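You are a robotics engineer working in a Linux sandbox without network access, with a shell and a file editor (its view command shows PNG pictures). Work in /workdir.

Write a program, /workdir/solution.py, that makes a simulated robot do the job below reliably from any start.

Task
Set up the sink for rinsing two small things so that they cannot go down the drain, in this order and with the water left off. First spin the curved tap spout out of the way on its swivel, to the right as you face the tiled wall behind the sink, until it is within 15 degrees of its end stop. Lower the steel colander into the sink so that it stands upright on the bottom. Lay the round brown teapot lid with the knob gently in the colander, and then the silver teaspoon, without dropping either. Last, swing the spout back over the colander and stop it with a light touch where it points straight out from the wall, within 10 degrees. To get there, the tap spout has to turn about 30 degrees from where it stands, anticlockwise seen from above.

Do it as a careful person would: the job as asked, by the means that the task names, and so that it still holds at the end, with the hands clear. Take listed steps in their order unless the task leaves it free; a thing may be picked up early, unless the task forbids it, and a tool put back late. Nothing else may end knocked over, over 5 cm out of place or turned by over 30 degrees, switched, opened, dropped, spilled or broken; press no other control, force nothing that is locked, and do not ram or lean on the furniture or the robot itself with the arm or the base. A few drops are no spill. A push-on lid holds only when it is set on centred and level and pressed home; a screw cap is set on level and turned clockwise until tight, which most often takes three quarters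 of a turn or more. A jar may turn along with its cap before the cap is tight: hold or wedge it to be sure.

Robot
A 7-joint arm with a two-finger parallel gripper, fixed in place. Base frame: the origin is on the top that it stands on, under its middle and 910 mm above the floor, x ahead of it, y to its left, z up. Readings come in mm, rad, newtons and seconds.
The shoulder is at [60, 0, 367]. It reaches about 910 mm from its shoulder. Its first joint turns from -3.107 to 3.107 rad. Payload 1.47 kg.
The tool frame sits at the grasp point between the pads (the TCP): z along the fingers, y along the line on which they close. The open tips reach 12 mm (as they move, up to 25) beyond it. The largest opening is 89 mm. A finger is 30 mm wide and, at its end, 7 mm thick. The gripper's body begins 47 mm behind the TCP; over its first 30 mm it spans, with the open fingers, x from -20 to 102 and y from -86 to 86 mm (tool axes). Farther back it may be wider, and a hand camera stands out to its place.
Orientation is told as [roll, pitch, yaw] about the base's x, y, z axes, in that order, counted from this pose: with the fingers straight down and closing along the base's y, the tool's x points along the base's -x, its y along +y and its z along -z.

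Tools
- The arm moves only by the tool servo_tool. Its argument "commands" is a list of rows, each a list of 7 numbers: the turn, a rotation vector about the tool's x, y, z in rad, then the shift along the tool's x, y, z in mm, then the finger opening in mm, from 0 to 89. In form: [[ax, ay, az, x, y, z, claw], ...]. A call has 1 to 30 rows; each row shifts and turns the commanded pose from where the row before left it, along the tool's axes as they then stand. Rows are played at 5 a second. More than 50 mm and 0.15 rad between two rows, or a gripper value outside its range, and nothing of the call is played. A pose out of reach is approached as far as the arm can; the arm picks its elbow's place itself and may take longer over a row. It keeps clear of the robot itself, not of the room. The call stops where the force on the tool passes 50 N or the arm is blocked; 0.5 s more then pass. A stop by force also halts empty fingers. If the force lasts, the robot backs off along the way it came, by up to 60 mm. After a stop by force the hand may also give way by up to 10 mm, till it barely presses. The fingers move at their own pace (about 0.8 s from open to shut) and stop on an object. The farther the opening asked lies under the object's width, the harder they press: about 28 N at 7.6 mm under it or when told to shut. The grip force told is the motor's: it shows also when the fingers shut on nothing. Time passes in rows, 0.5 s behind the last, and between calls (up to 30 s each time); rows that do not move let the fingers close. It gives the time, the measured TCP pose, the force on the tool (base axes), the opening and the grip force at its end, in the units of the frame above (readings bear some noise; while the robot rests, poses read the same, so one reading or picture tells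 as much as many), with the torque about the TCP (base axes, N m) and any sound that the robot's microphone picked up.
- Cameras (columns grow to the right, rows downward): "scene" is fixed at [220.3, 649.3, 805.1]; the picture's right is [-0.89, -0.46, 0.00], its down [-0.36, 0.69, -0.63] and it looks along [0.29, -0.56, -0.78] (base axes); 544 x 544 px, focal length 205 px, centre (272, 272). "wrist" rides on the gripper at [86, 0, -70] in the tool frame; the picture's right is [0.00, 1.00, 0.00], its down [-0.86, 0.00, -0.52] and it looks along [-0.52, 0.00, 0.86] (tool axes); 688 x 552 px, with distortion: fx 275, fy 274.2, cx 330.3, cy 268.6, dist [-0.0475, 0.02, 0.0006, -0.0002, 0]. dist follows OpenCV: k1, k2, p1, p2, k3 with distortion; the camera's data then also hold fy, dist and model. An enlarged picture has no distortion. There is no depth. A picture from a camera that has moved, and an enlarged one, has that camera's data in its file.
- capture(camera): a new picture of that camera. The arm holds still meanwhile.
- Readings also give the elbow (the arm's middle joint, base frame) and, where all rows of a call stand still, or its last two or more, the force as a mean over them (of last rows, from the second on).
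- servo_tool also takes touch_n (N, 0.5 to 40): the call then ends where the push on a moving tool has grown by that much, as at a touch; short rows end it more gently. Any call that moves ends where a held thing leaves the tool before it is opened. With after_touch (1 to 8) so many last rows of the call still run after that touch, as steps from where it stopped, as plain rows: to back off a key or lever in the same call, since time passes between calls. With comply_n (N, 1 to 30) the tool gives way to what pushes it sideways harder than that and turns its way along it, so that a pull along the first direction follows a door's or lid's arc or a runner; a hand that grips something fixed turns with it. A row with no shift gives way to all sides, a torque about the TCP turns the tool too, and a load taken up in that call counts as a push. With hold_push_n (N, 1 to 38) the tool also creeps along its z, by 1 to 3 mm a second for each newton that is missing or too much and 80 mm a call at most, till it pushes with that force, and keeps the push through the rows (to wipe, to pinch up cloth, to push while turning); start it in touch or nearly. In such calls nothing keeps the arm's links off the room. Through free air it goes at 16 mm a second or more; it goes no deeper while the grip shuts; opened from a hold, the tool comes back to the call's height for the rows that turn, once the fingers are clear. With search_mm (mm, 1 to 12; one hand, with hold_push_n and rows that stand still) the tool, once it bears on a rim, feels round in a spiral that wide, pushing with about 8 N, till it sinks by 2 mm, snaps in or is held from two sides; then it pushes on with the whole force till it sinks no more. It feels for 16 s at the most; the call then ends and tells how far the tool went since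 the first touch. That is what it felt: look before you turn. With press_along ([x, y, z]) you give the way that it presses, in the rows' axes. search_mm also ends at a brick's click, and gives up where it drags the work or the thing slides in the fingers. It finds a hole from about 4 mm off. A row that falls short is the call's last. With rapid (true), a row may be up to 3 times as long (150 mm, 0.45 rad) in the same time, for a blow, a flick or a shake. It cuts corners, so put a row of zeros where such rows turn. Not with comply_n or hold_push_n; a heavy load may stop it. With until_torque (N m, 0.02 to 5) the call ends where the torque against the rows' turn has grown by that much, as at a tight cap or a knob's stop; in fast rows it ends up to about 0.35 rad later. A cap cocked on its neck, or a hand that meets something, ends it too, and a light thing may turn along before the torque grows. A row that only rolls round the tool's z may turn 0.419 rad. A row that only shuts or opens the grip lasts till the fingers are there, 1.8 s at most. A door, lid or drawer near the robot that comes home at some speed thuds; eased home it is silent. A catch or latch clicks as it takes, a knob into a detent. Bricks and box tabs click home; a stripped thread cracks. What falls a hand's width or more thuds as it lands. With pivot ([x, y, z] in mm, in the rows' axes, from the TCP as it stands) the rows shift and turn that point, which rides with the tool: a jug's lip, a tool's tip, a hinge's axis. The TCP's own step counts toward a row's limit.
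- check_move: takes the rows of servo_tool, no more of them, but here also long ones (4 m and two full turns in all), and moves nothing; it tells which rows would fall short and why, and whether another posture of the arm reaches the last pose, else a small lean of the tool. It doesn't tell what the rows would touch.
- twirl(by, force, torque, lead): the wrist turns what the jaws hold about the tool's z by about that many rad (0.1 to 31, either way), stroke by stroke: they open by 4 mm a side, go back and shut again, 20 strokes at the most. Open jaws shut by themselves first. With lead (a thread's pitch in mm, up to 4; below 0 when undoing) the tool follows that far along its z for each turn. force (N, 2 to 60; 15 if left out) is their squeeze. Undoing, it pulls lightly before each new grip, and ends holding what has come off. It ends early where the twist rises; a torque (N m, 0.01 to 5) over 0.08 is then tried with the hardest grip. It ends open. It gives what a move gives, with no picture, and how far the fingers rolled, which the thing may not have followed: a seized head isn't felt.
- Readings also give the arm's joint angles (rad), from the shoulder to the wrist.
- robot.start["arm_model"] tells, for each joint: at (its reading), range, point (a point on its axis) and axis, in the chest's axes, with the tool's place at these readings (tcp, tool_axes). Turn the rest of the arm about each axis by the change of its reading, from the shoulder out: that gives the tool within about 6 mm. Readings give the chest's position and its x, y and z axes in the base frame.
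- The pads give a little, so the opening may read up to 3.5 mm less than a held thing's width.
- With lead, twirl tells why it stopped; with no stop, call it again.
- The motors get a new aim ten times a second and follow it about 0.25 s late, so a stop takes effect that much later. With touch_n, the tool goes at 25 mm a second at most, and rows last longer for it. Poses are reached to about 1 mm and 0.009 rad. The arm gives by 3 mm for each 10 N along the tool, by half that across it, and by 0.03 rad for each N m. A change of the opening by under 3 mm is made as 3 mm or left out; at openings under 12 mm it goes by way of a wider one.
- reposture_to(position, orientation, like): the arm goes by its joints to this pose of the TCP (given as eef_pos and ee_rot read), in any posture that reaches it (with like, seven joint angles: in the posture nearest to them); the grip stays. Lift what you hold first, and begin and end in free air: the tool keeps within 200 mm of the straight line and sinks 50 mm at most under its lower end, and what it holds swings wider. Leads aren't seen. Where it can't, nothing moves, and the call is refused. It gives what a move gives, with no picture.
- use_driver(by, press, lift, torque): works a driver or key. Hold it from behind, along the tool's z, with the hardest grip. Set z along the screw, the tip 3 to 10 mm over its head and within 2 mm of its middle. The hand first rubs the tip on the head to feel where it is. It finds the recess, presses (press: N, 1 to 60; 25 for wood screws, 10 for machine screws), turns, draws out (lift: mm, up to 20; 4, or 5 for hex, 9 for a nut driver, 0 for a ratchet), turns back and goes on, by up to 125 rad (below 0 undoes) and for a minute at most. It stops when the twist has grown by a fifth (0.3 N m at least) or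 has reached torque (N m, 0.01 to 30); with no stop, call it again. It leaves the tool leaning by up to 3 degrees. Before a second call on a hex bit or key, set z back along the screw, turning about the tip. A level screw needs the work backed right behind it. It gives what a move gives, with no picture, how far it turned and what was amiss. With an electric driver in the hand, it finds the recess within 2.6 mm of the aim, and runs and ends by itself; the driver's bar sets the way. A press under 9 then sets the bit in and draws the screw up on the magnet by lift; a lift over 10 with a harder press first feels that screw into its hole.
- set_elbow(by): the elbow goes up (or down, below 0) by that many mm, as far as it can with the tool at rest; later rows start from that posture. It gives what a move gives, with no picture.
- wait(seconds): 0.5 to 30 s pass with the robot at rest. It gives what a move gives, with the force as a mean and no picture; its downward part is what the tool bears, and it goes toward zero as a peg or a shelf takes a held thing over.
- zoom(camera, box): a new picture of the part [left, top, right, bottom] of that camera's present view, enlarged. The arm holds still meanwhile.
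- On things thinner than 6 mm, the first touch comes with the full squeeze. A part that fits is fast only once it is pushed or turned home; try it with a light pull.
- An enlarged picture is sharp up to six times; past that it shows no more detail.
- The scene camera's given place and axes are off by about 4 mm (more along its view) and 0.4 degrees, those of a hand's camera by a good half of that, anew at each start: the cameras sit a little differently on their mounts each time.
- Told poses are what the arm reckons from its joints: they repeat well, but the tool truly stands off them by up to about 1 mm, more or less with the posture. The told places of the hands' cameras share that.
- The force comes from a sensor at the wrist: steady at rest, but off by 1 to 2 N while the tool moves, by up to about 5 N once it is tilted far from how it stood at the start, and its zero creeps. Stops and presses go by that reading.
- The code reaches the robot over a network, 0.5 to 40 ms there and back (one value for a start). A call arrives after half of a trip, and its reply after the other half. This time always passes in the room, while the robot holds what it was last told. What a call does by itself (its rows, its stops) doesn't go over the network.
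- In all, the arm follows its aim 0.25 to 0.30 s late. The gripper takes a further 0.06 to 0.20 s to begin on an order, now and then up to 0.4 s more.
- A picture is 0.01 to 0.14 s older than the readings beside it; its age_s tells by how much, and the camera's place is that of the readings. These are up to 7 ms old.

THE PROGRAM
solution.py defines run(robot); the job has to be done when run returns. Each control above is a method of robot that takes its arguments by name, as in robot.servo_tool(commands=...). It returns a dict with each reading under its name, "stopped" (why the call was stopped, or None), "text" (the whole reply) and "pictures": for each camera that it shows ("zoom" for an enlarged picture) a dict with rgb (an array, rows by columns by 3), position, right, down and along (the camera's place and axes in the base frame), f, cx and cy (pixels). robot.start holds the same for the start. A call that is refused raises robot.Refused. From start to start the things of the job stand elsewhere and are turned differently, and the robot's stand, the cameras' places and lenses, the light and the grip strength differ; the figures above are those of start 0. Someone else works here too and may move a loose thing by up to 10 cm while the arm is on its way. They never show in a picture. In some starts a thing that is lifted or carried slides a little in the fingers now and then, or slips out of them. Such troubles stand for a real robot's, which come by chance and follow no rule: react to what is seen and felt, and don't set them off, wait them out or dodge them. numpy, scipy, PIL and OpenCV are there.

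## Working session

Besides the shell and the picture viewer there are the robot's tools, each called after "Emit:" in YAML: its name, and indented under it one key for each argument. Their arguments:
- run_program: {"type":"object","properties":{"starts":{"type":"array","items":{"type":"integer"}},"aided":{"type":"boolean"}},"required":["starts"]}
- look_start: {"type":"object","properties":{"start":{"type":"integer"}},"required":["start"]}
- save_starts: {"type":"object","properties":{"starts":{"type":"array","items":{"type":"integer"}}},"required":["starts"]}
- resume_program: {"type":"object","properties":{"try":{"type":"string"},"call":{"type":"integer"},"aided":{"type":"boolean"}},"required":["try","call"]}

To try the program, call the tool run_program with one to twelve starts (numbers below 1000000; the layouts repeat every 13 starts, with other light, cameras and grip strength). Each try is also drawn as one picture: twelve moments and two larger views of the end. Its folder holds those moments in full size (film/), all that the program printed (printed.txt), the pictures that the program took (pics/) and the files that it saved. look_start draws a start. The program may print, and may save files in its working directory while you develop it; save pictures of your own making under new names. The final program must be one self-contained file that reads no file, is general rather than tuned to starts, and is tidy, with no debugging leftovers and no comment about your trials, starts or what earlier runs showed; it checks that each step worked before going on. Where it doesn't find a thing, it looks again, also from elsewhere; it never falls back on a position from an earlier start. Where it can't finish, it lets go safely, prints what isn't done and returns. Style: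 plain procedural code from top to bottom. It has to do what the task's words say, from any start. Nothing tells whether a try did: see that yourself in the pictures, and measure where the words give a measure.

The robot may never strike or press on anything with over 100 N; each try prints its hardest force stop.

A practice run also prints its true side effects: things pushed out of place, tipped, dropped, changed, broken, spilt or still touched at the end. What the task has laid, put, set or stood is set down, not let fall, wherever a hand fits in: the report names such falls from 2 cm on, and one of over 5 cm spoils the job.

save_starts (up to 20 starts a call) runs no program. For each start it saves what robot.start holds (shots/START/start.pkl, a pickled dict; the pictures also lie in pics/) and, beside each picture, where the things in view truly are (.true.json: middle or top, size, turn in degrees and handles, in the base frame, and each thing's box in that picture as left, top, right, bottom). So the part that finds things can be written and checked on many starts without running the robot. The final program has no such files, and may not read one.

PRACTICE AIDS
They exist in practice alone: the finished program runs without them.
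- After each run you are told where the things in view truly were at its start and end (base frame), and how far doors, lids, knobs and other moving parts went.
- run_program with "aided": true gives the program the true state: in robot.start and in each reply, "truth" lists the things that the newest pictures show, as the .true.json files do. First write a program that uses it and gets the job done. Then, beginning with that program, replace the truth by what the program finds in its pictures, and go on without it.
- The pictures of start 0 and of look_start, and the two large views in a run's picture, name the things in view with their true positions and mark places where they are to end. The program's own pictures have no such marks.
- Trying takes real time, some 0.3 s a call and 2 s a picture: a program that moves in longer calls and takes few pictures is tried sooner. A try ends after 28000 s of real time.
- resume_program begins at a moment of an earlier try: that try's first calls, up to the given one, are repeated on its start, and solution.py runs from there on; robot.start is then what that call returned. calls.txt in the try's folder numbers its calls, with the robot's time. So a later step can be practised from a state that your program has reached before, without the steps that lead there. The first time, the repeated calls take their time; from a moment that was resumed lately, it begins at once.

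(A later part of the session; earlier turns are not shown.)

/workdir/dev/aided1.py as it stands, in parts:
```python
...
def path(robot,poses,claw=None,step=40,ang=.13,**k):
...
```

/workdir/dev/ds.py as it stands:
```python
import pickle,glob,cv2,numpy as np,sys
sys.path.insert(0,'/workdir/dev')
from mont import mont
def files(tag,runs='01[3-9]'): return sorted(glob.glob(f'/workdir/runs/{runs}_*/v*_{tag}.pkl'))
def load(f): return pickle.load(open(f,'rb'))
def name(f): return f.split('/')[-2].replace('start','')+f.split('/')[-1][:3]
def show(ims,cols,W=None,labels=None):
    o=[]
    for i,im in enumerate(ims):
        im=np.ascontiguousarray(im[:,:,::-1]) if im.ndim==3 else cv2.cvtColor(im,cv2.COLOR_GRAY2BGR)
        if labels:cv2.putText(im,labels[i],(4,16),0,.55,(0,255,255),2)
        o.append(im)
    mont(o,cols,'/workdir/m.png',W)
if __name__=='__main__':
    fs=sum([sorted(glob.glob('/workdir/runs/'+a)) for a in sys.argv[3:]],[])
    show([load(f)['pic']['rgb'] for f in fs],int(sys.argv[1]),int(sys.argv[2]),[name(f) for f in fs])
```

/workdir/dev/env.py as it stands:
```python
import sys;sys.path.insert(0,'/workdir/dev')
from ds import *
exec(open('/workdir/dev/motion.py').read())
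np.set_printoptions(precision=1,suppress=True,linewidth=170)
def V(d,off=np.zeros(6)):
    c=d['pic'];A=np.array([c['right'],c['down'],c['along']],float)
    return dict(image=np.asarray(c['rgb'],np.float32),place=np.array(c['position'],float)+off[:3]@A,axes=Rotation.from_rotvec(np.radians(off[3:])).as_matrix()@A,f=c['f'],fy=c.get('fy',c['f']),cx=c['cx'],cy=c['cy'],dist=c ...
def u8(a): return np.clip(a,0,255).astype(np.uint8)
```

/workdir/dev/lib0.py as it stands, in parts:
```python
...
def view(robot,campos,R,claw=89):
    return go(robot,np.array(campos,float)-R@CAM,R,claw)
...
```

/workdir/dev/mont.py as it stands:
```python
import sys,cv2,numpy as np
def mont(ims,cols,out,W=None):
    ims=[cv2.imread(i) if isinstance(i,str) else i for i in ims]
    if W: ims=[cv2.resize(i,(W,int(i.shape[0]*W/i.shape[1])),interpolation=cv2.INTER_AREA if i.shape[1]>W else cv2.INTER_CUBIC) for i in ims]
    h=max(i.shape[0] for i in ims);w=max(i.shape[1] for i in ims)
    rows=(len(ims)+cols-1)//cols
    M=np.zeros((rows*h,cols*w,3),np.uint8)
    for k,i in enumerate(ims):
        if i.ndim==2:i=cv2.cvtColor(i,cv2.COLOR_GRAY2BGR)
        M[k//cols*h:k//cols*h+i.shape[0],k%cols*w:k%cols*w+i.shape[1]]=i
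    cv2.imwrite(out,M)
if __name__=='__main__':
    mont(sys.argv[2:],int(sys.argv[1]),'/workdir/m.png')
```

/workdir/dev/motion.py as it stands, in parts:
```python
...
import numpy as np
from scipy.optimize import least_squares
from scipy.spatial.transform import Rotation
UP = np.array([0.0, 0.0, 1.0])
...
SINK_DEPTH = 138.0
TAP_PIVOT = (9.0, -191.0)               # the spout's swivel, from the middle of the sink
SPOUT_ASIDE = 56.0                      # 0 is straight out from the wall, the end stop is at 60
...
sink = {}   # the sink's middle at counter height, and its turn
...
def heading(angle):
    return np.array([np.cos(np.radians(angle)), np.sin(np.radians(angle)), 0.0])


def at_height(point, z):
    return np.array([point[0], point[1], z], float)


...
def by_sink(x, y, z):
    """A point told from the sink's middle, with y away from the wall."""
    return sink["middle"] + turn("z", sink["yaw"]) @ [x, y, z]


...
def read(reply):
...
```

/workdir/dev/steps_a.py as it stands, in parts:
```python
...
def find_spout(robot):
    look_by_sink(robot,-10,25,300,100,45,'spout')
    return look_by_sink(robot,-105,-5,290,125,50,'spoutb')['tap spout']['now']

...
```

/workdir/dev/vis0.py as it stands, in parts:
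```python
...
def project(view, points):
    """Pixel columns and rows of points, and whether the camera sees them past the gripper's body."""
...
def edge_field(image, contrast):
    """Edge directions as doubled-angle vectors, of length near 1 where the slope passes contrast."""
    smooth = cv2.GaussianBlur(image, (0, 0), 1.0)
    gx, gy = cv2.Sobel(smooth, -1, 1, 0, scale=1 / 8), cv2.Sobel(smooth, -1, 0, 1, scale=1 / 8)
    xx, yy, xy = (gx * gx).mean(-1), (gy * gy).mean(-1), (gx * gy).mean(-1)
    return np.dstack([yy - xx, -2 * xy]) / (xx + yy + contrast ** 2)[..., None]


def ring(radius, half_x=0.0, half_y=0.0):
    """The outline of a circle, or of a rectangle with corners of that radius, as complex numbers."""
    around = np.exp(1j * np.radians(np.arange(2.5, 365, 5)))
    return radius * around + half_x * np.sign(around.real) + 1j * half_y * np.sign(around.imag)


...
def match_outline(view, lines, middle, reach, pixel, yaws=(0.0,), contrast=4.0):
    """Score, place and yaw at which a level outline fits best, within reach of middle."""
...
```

View /workdir/m.png

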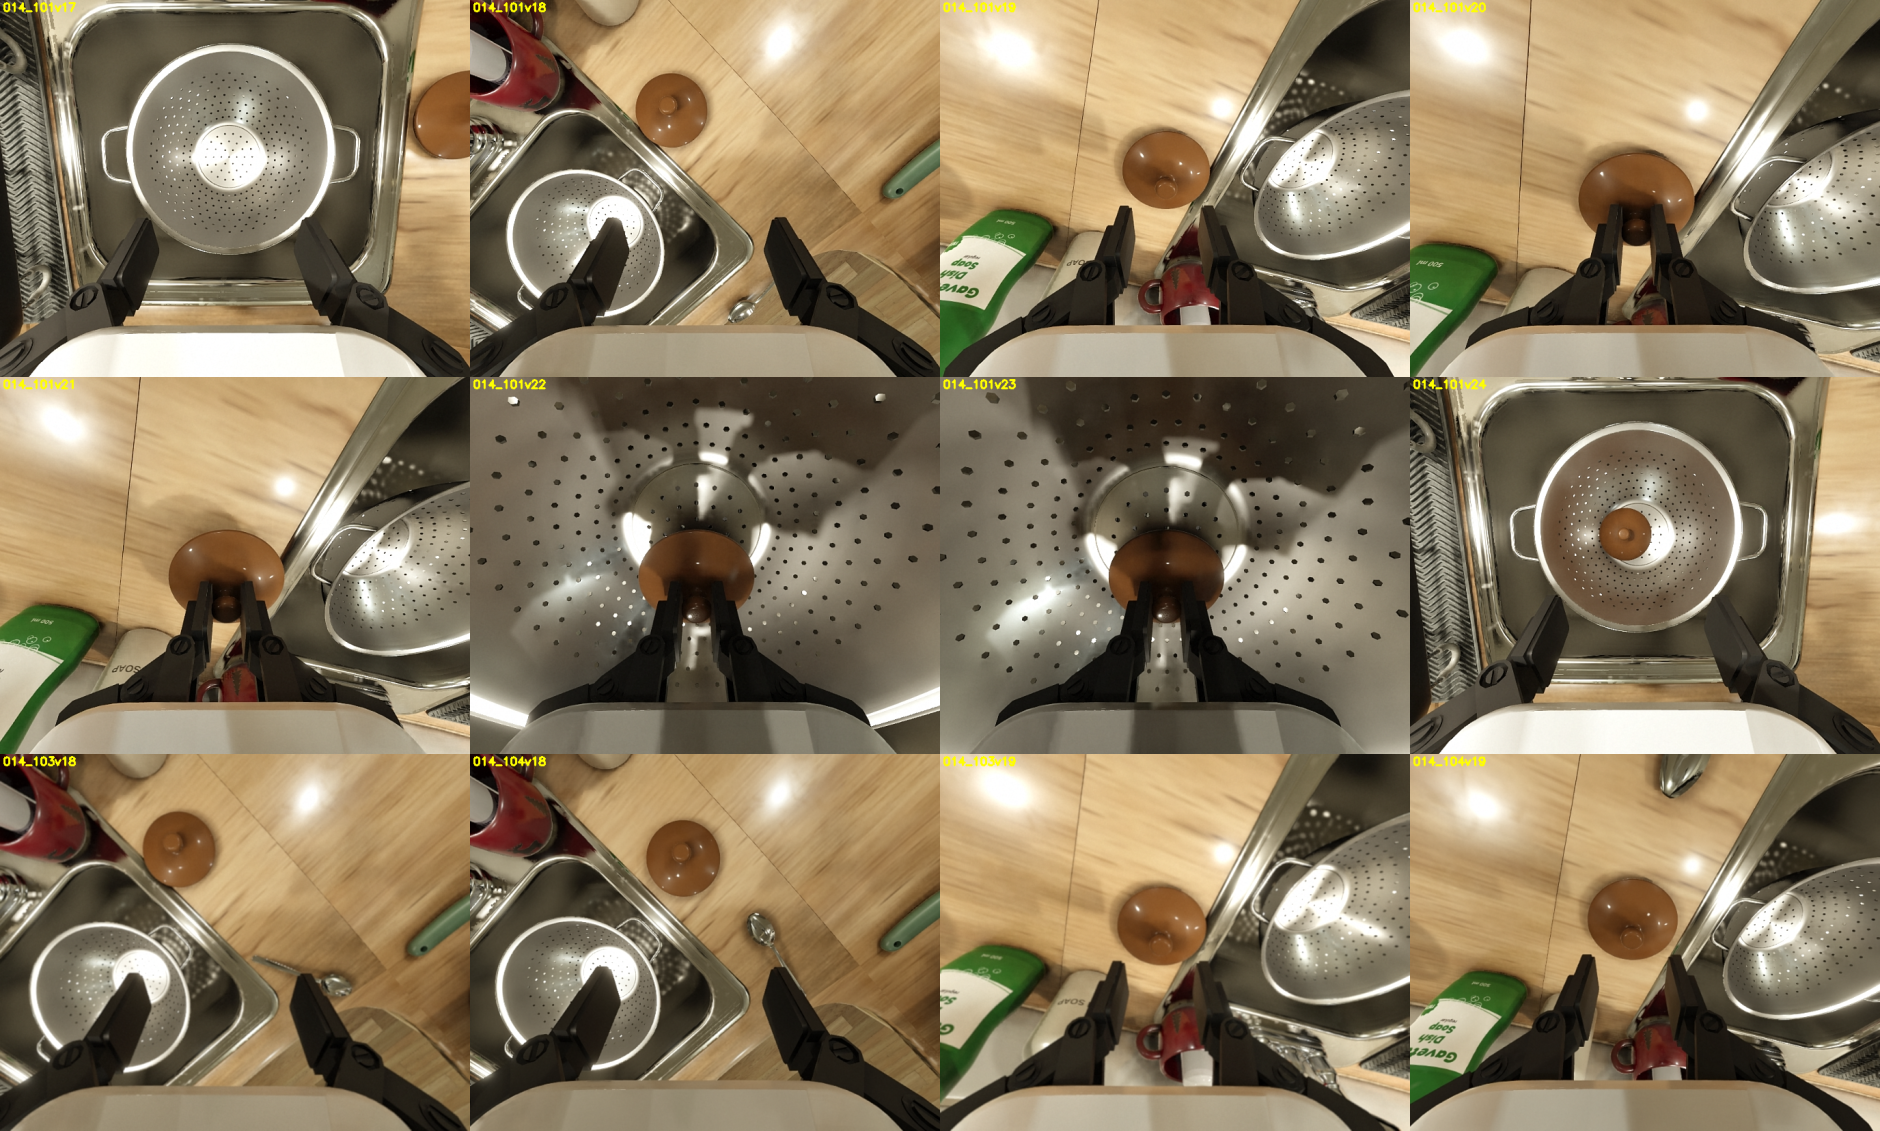

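```bash
cd /workdir/dev && cat > t8.py <<'E'
from env import *
exec(open('/workdir/dev/vis0.py').read())
import os
runs=sorted(glob.glob('/workdir/runs/01[34]_*'))
# radius scans
for tag in('lid','lidhover'):
  for z in (2,6,10,14,18):
    o=[]
    for f in files(tag):
        d=load(f);c=np.array(d['all']['teapot lid']['centre'],float);v=V(d)
        best=max(((*match_outline(v,[ring(r)],at_height(c,z),15,.5,contrast=6)[:2],r) for r in np.arange(39,47,.5)),key=lambda t:t[0])
        o.append([best[0]*10,*(best[1]-c)[:2],best[2]])
    print(tag,z,np.mean(o,0),np.std(o,0))
for k in '123':
  for z in (-138,-142,-146):
    o=[]
    for f in files('sink'):
        if name(f)[-1]!=k:continue
        d=load(f);c=np.array(d['all']['sink']['top'],float);v=V(d)
        best=max(((*match_outline(v,[ring(r)],at_height(c,z),12,1,contrast=10)[:2],r) for r in np.arange(50,64,1)),key=lambda t:t[0])
        b2=max(((*match_outline(v,[ring(r)],at_height(c,z),12,1,contrast=10)[:2],r) for r in np.arange(35,48,1)),key=lambda t:t[0])
        o.append([best[0]*10,*(best[1]-c)[:2],best[2],b2[0]*10,*(b2[1]-c)[:2],b2[2]])
    print('drain',k,z,np.mean(o,0),np.std(o,0))
E
python3 t8.py
```

```text
lid 2 [ 7.6  0.  -2.3 44.2] [0.8 2.7 2.5 0.6]
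lid 6 [ 7.7  0.3 -1.5 43.5] [0.9 2.6 2.3 0.6]
lid 10 [ 7.6  0.7 -0.7 42.7] [0.8 2.5 2.3 0.6]
lid 14 [ 7.7  1.   0.2 42. ] [0.8 2.4 2.4 0.6]
lid 18 [ 7.7  1.3  1.  41.3] [0.8 2.3 2.7 0.5]
lidhover 2 [ 7.   1.  -3.9 44.9] [0.6 2.  2.6 0.7]
lidhover 6 [ 7.1  0.3 -1.9 43.9] [0.6 2.  2.6 0.7]
lidhover 10 [ 7.1 -0.5  0.2 42.8] [0.6 1.9 2.5 0.8]
lidhover 14 [ 7.1 -1.2  2.2 41.7] [0.6 1.9 2.5 0.8]
lidhover 18 [ 7.2 -1.9  4.2 40.6] [0.6 1.8 2.4 0.8]
drain 1 -138 [ 7.7 -0.9 -2.2 59.5  3.7 -7.1  1.4 44.8] [0.5 3.2 1.8 0.6 0.3 6.1 8.8 1.9]
drain 1 -142 [ 7.7 -0.4 -2.8 60.1  3.7 -5.5  1.2 44.8] [0.5 3.3 1.8 0.5 0.3 6.7 8.9 1.5]
drain 1 -146 [ 7.7 -0.1 -3.4 60.7  3.7 -4.7  2.4 45.5] [0.5 3.3 1.9 0.6 0.3 7.5 8.4 1.4]
drain 2 -138 [ 8.4 -2.8 -2.7 59.2  3.7  0.2 -5.8 46.6] [0.3 2.5 3.  0.4 0.2 7.5 5.4 0.8]
drain 2 -142 [ 8.4 -1.5 -3.3 59.9  3.6  0.3 -0.2 46.1] [0.3 2.5 3.  0.5 0.2 7.1 9.3 1.1]
drain 2 -146 [ 8.4 -0.2 -3.9 60.5  3.6  0.2  5.2 45.7] [0.4 2.6 3.1 0.6 0.2 8.7 7.3 1.2]
drain 3 -138 [ 6.3 -4.6 -1.9 60.6  3.9 -4.6 -4.9 44.9] [0.6 1.8 2.4 0.6 0.4 3.9 6.1 2.1]
drain 3 -142 [ 6.3 -4.5 -2.4 61.   3.8 -5.9 -5.4 45.4] [0.6 2.8 2.4 0.4 0.5 4.1 6.8 1.6]
drain 3 -146 [ 6.2 -5.8 -3.  61.8  3.8 -6.3 -5.2 43.9] [0.6 2.7 2.4 0.6 0.6 4.4 7.  2.9]
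```

```bash
cd /workdir/dev && cat > t9.py <<'E'
from env import *
exec(open('/workdir/dev/vis0.py').read())
runs=sorted(glob.glob('/workdir/runs/01[34]_*'))
OPEN=[ring(55,109,93)]
OUT=[ring(25,161,200)[:36]+(-4-49j)]
res=[];import pickle
offs={}
for r in runs:
    ds=[load(f) for f in sorted(glob.glob(r+'/v*_sink.pkl'))]
    c=np.array(ds[0]['all']['sink']['top'],float)
    P=[match_outline(V(d),[ring(59.5)],c,15,1,contrast=10)[1] for d in ds]
    uv=[np.array(project(V(d),p)[:2]) for d,p in zip(ds,P)]
    def f(x):
        return np.r_[np.concatenate([np.array(project(V(d,x[2:]),np.r_[x[:2],-138])[:2])-u for d,u in zip(ds,uv)])/.6,x[2:5]/2.3,x[5:]/.15]
    x=least_squares(f,np.r_[c[:2],np.zeros(6)]).x
    offs[r]=x[2:]
    o=[*(x[:2]-c[:2])]
    for tag in('lid','lidhover'):
        d=load(sorted(glob.glob(r+f'/v*_{tag}.pkl'))[0]) if glob.glob(r+f'/v*_{tag}.pkl') else None
        if d is None:o+=[np.nan]*4;continue
        l=np.array(d['all']['teapot lid']['centre'],float)
        for off in (np.zeros(6),x[2:]):
            o+=[*(match_outline(V(d,off),[ring(42.8)],at_height(l,9.5),15,.5,contrast=6)[1]-l)[:2]]
    print(r[-9:],np.array(o),x[2:5],x[5:]*10,f(x)[:6]);res.append(o)
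print(np.nanmean(res,0),np.nanstd(res,0))
E
python3 t9.py
```

```text
13_start0 [-3.4 -0.4 -2.   2.7 -0.8  1.2  2.3  2.5  0.4  2.1] [-1.7 -0.3 -0. ] [0.2 0.4 0.1] [ 0.6  0.7 -0.6 -0.2 -0.2 -0.5]
3_start11 [-2.4 -2.6  2.3 -0.6  0.4 -1.3  1.5 -3.7  1.1 -0.9] [ 0.7 -1.9 -0. ] [-0.4 -0.4  0. ] [ 0.6  0.6 -0.3 -0.2 -0.1 -0.6]
_start101 [-3.3 -1.   0.9  2.2 -0.1  0.8  0.9 -0.1 -0.1  1.6] [-0.4 -1.7  0.1] [-0.4 -0.2  0. ] [ 1.4  0.3 -0.7  0.2 -0.6 -0.7]
_start102 [-4.1 -1.8  2.2 -2.  -1.1  0.8 -3.8 -0.9 -0.2  1. ] [ 3.6 -0.6  0.3] [-0.  -1.5  0. ] [ 1.8  0.3 -0.6  0.5 -0.4 -0.9]
_start103 [-2.4 -2.4  4.4 -1.5 -0.  -0.  -2.  -4.3  0.8 -0.5] [ 3.6 -2.   0.1] [-0.5 -1.3  0. ] [ 0.8  0.2 -0.   0.1 -0.  -0.6]
_start104 [-3.  -1.9  0.4 -4.6 -1.3 -0.  -3.8  2.6  1.1  1.8] [3.9 1.8 0.1] [ 0.7 -1.4  0. ] [ 0.8  0.5 -0.2  0.3  0.2 -0.4]
_start105 [-3.2 -1.3 -1.5  0.5  0.   0.4  0.7  3.1 -0.   1.7] [-1.1  0.8  0.1] [0.4 0.1 0. ] [ 1.1  0.2 -0.7  0.3 -0.5 -0.4]
_start106 [-5.5  0.5  nan  nan  nan  nan  nan  nan  nan  nan] [2.5 0.7 0.1] [ 0.3 -0.9  0. ] [ 0.7  0.4 -0.2  0.2  0.  -0.4]
_start107 [ 1.2 -3.9  4.4 -3.8  2.4 -1.5 -1.1 -3.9  1.8 -3.1] [2.6 0.1 0. ] [ 0.2 -1.   0. ] [ 0.6  0.4 -0.2  0.1  0.1 -0.4]
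_start109 [-2.5 -0.3  0.6  1.5  2.1  1.8  0.9  0.2  0.7 -1.4] [-0.6  1.2  0. ] [ 0.2  0.3 -0. ] [-0.5 -0.6  0.3  0.2 -0.   0.5]
_start110 [-1.3 -0.8 -0.5 -2.1  2.2  0.4  0.8  3.   1.5 -2.4] [-0.1  3.5 -0.6] [1.  0.3 0. ] [-0.8  0.2  0.2 -0.1  0.5  0.5]
_start112 [-3.4 -3.  -4.7 -3.  -2.9 -4.3  2.4 -0.9  0.6 -2.1] [-1.8  0.2 -0.1] [0.2 0.6 0. ] [ 0.   0.5 -0.3 -0.2 -0.  -0.1]
[-2.8 -1.6  0.6 -1.   0.1 -0.2 -0.1 -0.2  0.7 -0.2] [1.5 1.2 2.6 2.3 1.6 1.6 2.1 2.7 0.6 1.8]
```

```bash
cd /workdir/dev && cat >> env.py <<'E'
_off={}
def calib(run):
    import os
    fn=run+'/off.pkl'
    if not os.path.exists(fn):
        ds=[load(f) for f in sorted(glob.glob(run+'/v*_sink.pkl'))]
        c=np.array(ds[0]['all']['sink']['top'],float)
        P=[match_outline(V(d),[ring(59.5)],c,15,1,contrast=10)[1] for d in ds]
        uv=[np.array(project(V(d),p)[:2]) for d,p in zip(ds,P)]
        def f(x):
            return np.r_[np.concatenate([np.array(project(V(d,x[2:]),np.r_[x[:2],-138])[:2])-u for d,u in zip(ds,uv)])/.6,x[2:5]/2.3,x[5:]/.2]
        pickle.dump(least_squares(f,np.r_[c[:2],np.zeros(6)]).x,open(fn,'wb'))
    return pickle.load(open(fn,'rb'))
def VC(f):
    import os
    d=load(f);x=calib(os.path.dirname(f));sink.update(middle=np.r_[x[0]+2.8,x[1]+1.6,0],yaw=0.)
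    return d,V(d,x[2:])
E
cat > t10.py <<'E'
from env import *
import env
exec(open('/workdir/dev/vis0.py').read(),env.__dict__)
from env import *
OPEN=[ring(55,109,93)]
OUT=[np.r_[182-100j,ring(25,161,151)[:36]-4,-190-100j]]
for nm,L in (('open',OPEN),('out',OUT),('both',OPEN+OUT)):
  for con in (4,10):
    o=[]
    for f in files('sink'):
        d,v=VC(f)
        s,p,y=match_outline(v,L,sink['middle'],6,1.,np.arange(-3,3.1,.25),con)
        o.append([s*10,*(p-sink['middle'])[:2],y])
    o=np.array(o).reshape(-1,3,4);print(nm,con,*o.mean(0),'|',*o.std(0),o.mean(1).std(0))
E
python3 t10.py
```

```text
open 4 [ 8.4 -4.   1.4  1.1] [ 7.7 -3.5  2.1  0.2] [ 7.2 -3.1 -0.8  1.3] | [0.4 1.5 1.1 0.6] [0.4 2.2 2.3 0.4] [0.6 1.9 1.  0.5] [0.5 1.4 0.8 0.4]
open 10 [ 6.6 -3.6  1.1  0.7] [ 6.1 -2.6  1.4  0.1] [ 5.3 -2.8 -0.3  1.3] | [0.6 1.5 1.1 0.6] [0.5 2.2 2.8 0.4] [0.6 1.8 1.3 0.5] [0.6 1.2 1.2 0.3]
out 4 [ 6.9 -1.8 -1.7  0. ] [ 5.9 -3.2  0.3  0.4] [ 6.8 -2.2 -0.9  0.2] | [0.3 2.5 2.8 0.8] [0.2 1.  2.3 0.3] [0.4 2.1 1.7 0.3] [0.2 1.4 1.3 0.3]
out 10 [ 5.1 -1.3 -4.5  0.6] [ 4.4 -2.4  0.4  0.5] [ 5.  -1.6 -1.7 -0.1] | [0.5 2.8 2.  1. ] [0.3 2.  2.3 0.4] [0.6 2.9 1.  0.5] [0.4 1.9 1.4 0.5]
both 4 [ 7.4 -2.8  1.3 -0.1] [ 6.6 -2.9  0.7  0.2] [ 6.6 -2.3 -1.4  0.7] | [0.3 0.9 1.7 0.3] [0.3 1.5 2.  0.5] [0.5 1.9 1.  0.7] [0.3 0.9 1.3 0.3]
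both 10 [ 5.5 -2.2  0.7 -0. ] [ 5.  -2.2  0.6  0. ] [ 4.7 -1.6 -1.5  0.6] | [0.5 1.6 1.8 0.3] [0.3 1.9 2.2 0.4] [0.5 2.4 0.9 0.8] [0.4 1.4 1.4 0.3]
```

```bash
cd /workdir && python3 dev/ds.py 3 620 '014_start101/v0[46]_spout*' '014_start101/v37_spout*' '014_start101/v0[57]_spout*' '014_start101/v38_spout*' 
```

```text
(no output)
```

View /workdir/m.png

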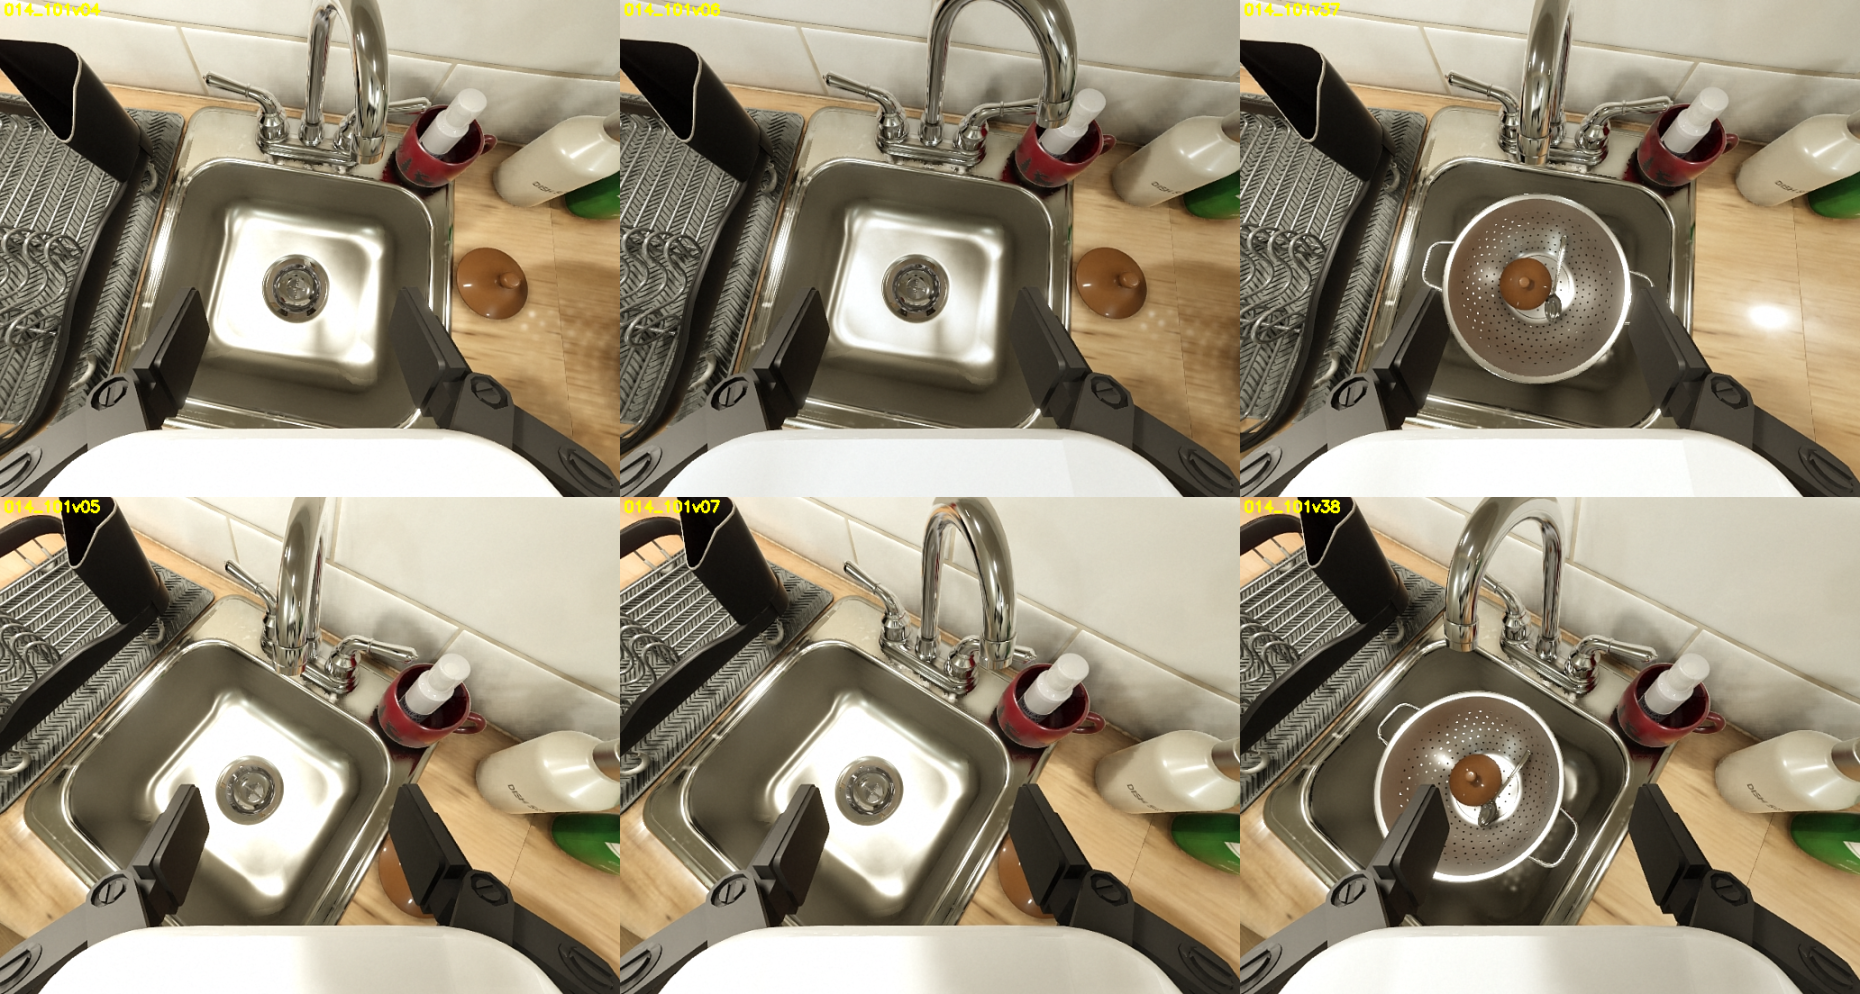

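```bash
cd /workdir/dev && cat >> vis0.py <<'E'


def trace(view, field, lines):
    """How well edges of the picture follow these polylines in space, from -1 to 1."""
    u, v, seen = project(view, lines)
    way = np.gradient(u, axis=-1) + 1j * np.gradient(v, axis=-1)
    way = (way / np.abs(way)) ** 2
    edges = [map_coordinates(field[..., i], [v, u], order=1) for i in (0, 1)]
    return float((edges[0] * way.real + edges[1] * way.imag)[seen].sum() / max(seen.sum(), 1))


def spout_outline(view, angle):
    """Both edges of the front half of the spout's arch, as this camera would see them."""
    bend = np.radians(np.linspace(-3, 100, 40))[:, None]
    out = heading(sink["yaw"] + 90 + angle)
    middle = by_sink(*TAP_PIVOT, 147) + 56 * (out + np.cos(bend) * out + np.sin(bend) * UP)
    side = np.cross(np.gradient(middle, axis=0), middle - view["place"])
    side *= TUBE / np.linalg.norm(side, axis=1, keepdims=True)
    return np.array([middle + side, middle - side])
E
sed -i 's/^from scipy.optimize import least_squares/from scipy.ndimage import map_coordinates\nfrom scipy.optimize import least_squares/; s/^TAP_PIVOT = (9.0, -191.0) /TAP_PIVOT = (11.8, -189.4)/' motion.py
sed -i 's/np.r_\[x\[0\]+2.8,x\[1\]+1.6,0\]/np.r_[x[0],x[1],0]/' env.py
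cat >> env.py <<'E'
exec(open('/workdir/dev/vis0.py').read())
E
cat > t11.py <<'E'
from env import *
import env
A=np.arange(-62,62.1,.5)
for env.TUBE in (8.5,9,9.5,10):
  for con in (6,15):
    o=[]
    for f,g in zip(files('spout'),files('spoutb')):
        S=[]
        for h in (f,g):
            d,v=VC(h);F=edge_field(v['image'],con);S.append([trace(v,F,spout_outline(v,a)) for a in A])
        S=np.array(S);t=d['all']['tap spout']['now'];s=S.mean(0);a=A[s.argmax()]
        o.append([t,a-t,A[S[0].argmax()]-t,A[S[1].argmax()]-t,10*s.max(),10*s[abs(A-a)>8].max()])
    o=np.array(o)
    print(env.TUBE,con)
    for lo,hi in((-10,10),(20,30),(50,61)):
        k=(o[:,0]>lo)&(o[:,0]<hi);print('  ',o[k].mean(0),o[k].std(0),np.abs(o[k,1:4]).max(0),(o[k,4]-o[k,5]).min().round(1))
E
python3 t11.py
```

```text
8.5 6
   [-0.8  0.3  0.3  0.4  5.   2.3] [1.4 1.2 0.9 1.6 0.7 0.2] [2.4 2.4 3.2] 1.5
   [25.   0.2  0.1  0.3  5.1  2.2] [0.  0.7 0.7 1.3 0.7 0.2] [1.5 1.5 2.5] 1.9
   [56.   0.6  0.7  0.1  6.2  1.7] [0.4 1.6 2.  1.2 0.7 0.1] [5.5 5.5 3. ] 2.6
8.5 15
   [-0.8  0.4  0.4  0.3  2.8  1.3] [1.4 1.2 1.1 1.6 0.5 0.2] [2.4 2.4 3.2] 0.6
   [25.   0.2  0.2  0.4  2.8  1.2] [0.  0.8 0.7 1.3 0.6 0.1] [1.5 1.5 2.5] 0.9
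   [56.   0.6  0.6  0.2  3.7  1. ] [0.4 1.7 2.  1.1 0.7 0.1] [5.5 5.5 3. ] 1.5
9 6
   [-0.8  0.2  0.8  0.   4.9  2.2] [1.4 1.1 0.6 1.9 0.8 0.2] [2.2 1.9 4.6] 1.0
   [25.   0.2  0.2  0.7  4.7  2.1] [0.  0.8 0.9 0.9 0.5 0.1] [1.5 2.  2. ] 1.8
   [56.   0.6  0.5  0.3  5.8  1.7] [0.4 1.7 2.4 1.1 0.6 0.1] [6.  6.  2.5] 2.5
9 15
   [-0.8  0.5  0.8  0.   2.9  1.2] [1.4 1.  0.7 1.9 0.5 0.2] [2.4 2.4 4.6] 0.8
   [25.   0.3  0.2  1.2  2.7  1.2] [0.  0.8 1.  1.4 0.4 0.1] [1.5 2.  5. ] 0.7
   [56.   0.7  0.5  0.5  3.5  1.1] [0.4 1.7 2.4 1.1 0.5 0.1] [6.  6.  2.5] 1.5
9.5 6
   [-0.8  0.5  0.6  0.   4.8  2.2] [1.4 0.9 0.9 1.7 0.8 0.2] [2.7 2.7 4.1] 1.2
   [25.   0.2  0.1  0.8  4.4  2.2] [0.  0.7 0.9 1.4 0.5 0.1] [1.5 2.  5. ] 1.4
   [56.   0.7  0.1  0.5  5.2  1.7] [0.4 1.6 2.3 1.1 0.6 0.1] [6.  6.  2.5] 2.1
9.5 15
   [-0.8  0.3  0.6 -0.3  2.7  1.2] [1.4 1.1 1.  1.6 0.5 0.1] [2.7 2.7 4.1] 0.9
   [25.   0.4 -0.9  0.9  2.5  1.3] [0.  0.8 3.1 1.4 0.4 0.1] [ 1.5 10.5  5. ] 0.6
   [56.   1.   0.4  0.7  3.1  1.1] [0.4 1.4 2.4 0.9 0.5 0.1] [6.  6.  2.5] 1.0
10 6
   [-0.8  0.1  0.4 -0.   4.1  2. ] [1.4 1.6 1.  1.6 0.4 0.2] [4.1 3.2 3.6] 1.6
   [25.   0.1 -3.5  0.9  3.8  2.2] [0.  0.7 5.2 1.6 0.5 0.1] [ 1.5 12.   4.5] 0.9
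   [56.   1.1  2.   0.7  4.5  1.7] [0.4 1.6 1.7 0.9 0.5 0.1] [5.  6.  2.2] 1.8
10 15
   [-0.8  0.1 -0.2  2.5  2.3  1.2] [ 1.4  1.5  3.6 10.6  0.3  0.1] [ 4.1 11.  35.9] 0.6
   [25.   0.3 -6.8  0.6  2.2  1.3] [0.  0.9 6.  1.4 0.3 0.1] [ 2.  16.   4.5] 0.4
   [56.   1.7  1.9  1.   2.7  1.1] [0.4 1.7 1.8 0.9 0.4 0.1] [6.  6.  2.3] 0.8
```

```bash
cd /workdir/dev && cat > t12.py <<'E'
from env import *
import env
A=np.arange(-62,62.1,.5);env.TUBE=8.5;R=[]
for f,g in zip(files('spout'),files('spoutb')):
    S=[];vs=[]
    for h in (f,g):
        d,v=VC(h);vs.append(v);F=edge_field(v['image'],6);S.append([trace(v,F,spout_outline(v,a)) for a in A])
    S=np.array(S);t=d['all']['tap spout']['now'];s=S.mean(0);a=A[s.argmax()]
    ims=[]
    for v in vs:
        im=cv2.resize(u8(v['image']),None,fx=3,fy=3,interpolation=cv2.INTER_CUBIC)
        for an,col in((t,(0,255,0)),):
            u,w,_=project(v,spout_outline(v,an))
            for x,y in zip(u.ravel(),w.ravel()):cv2.circle(im,(int(3*x+1),int(3*y+1)),1,col,-1)
        ims.append(im[:620,640:1600].copy())
    R.append((abs(a-t)+ (0.5-s.max())*0,name(f)+f' {t} {a} {s.max():.2f}',ims))
R.sort(key=lambda r:-r[0]);R=R[:4]
show(sum([r[2] for r in R],[]),4,480,sum([[r[1]]*2 for r in R],[]))
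show(sum([r[2] for r in R[:3]],[]),2,900,sum([[r[1]]*2 for r in R[:3]],[]))
E
python3 t12.py
```

```text
(no output)
```

View /workdir/m.png

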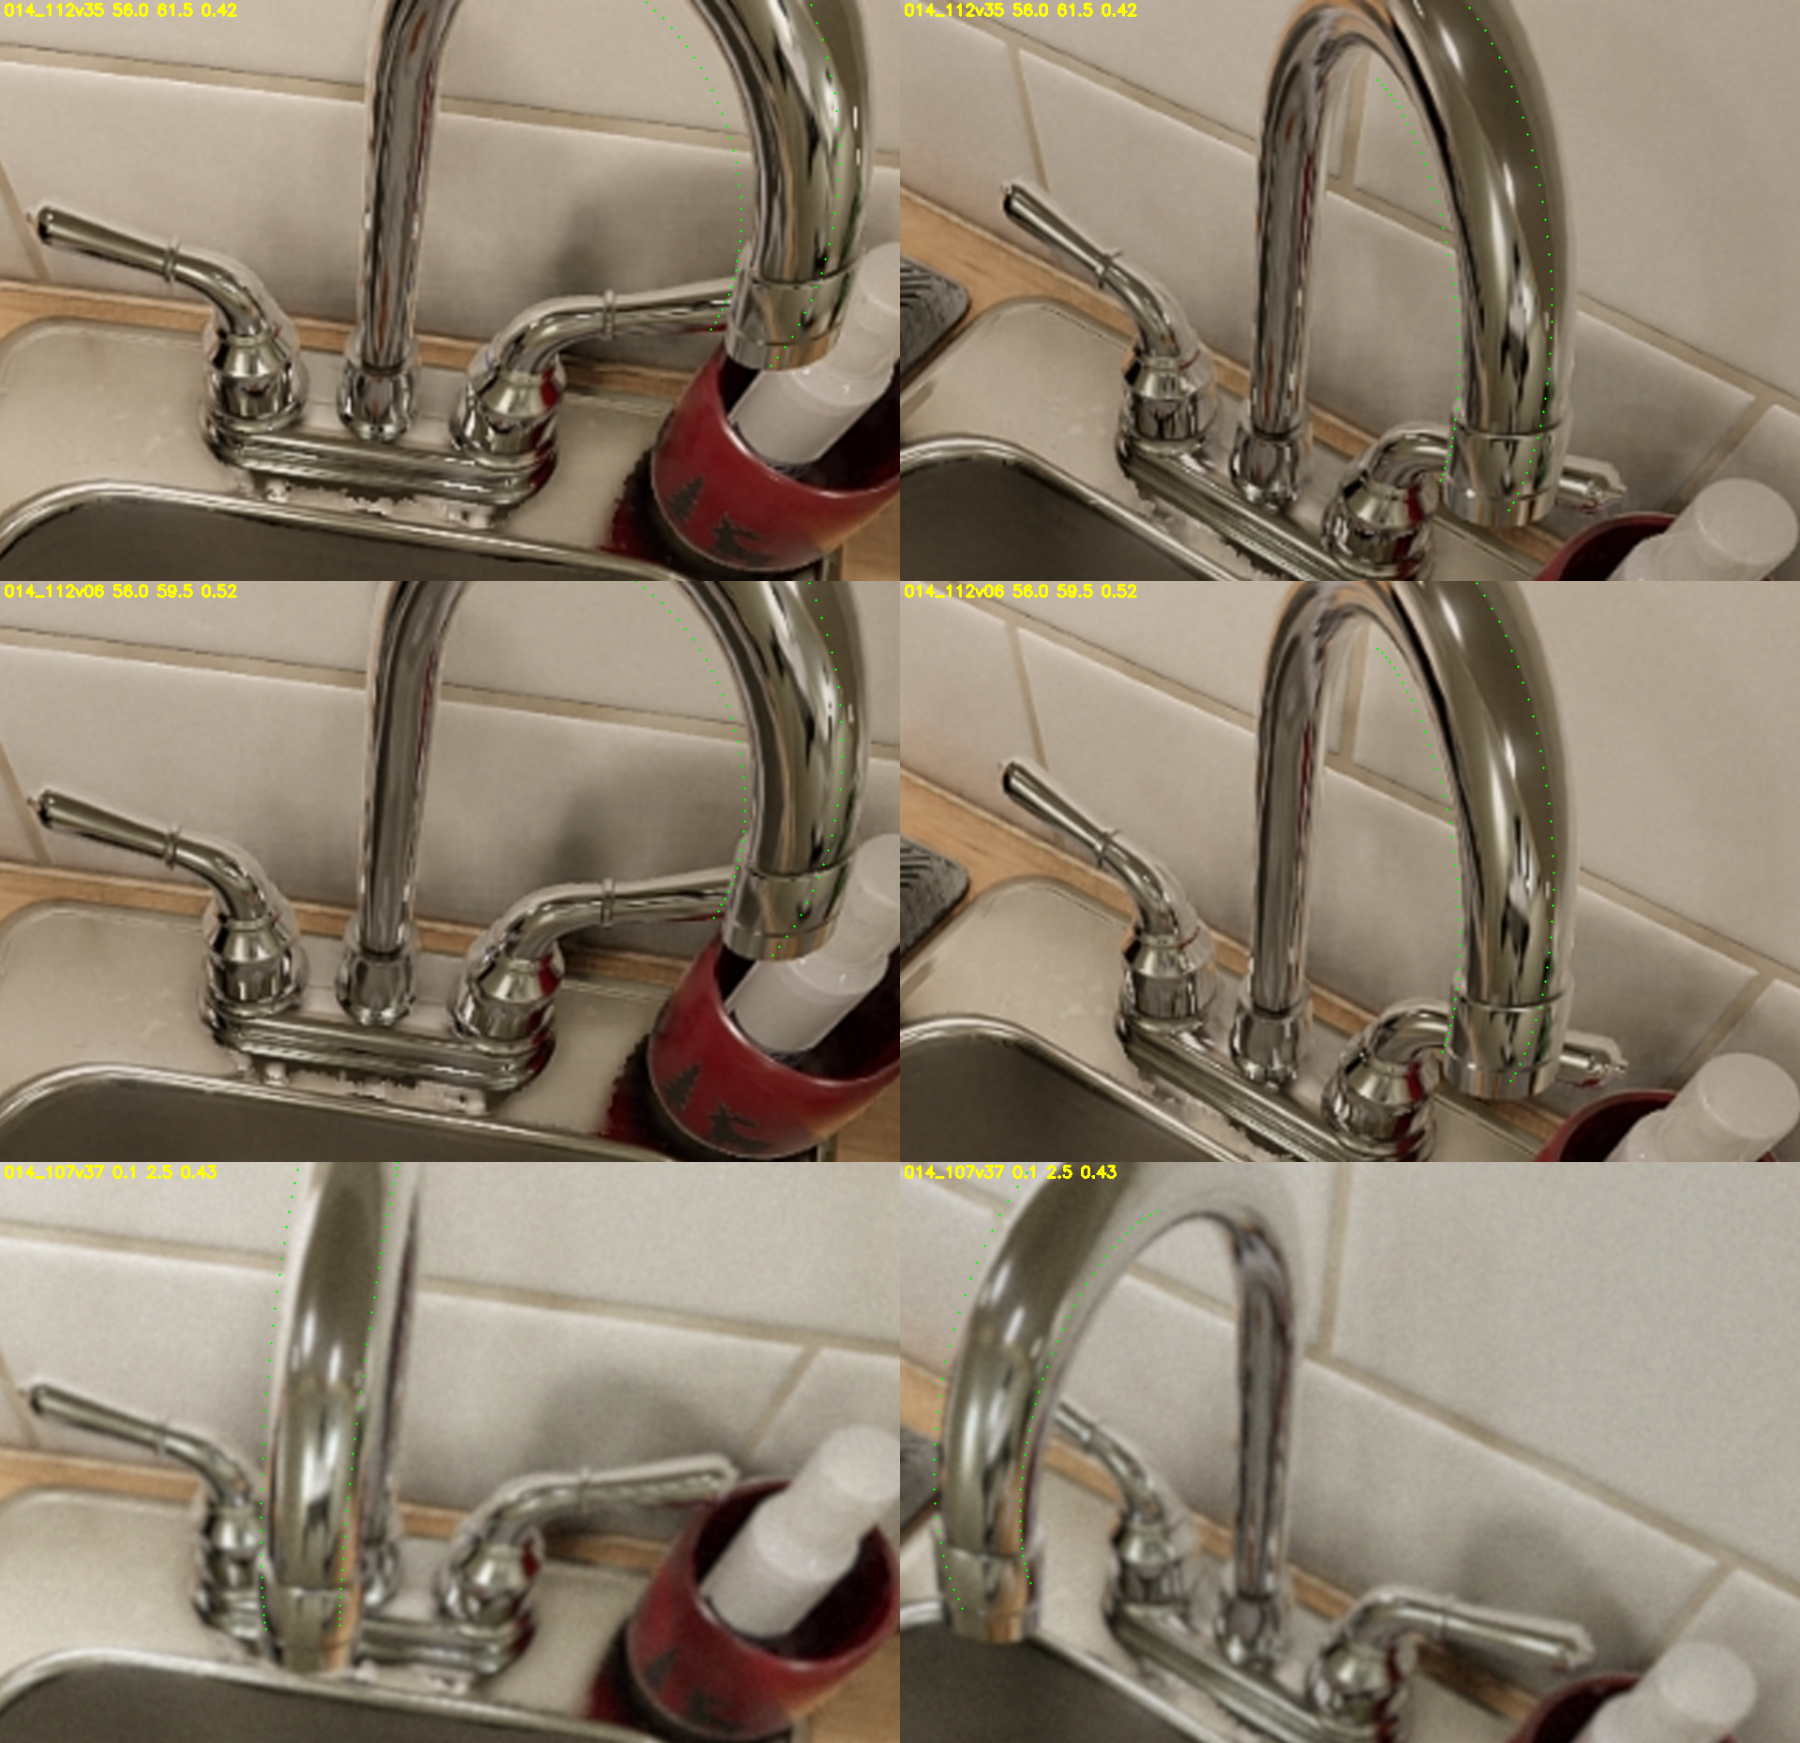

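```bash
cd /workdir/dev && cat > t13.py <<'E'
from env import *
ims=[]
for r in ('014_start112','014_start104','014_start101'):
    fs=[f for f in sorted(glob.glob(f'/workdir/runs/{r}/v*.pkl')) if load(f)['w']>88]
    A=np.array([load(f)['pic']['rgb'] for f in fs]).astype(float)
    im=u8((A.mean(0)/255)**.6*255)
    ims.append(cv2.resize(im[290:520,60:600],None,fx=3,fy=3,interpolation=cv2.INTER_CUBIC))
show(ims,1)
E
python3 t13.py
```

```text
(no output)
```

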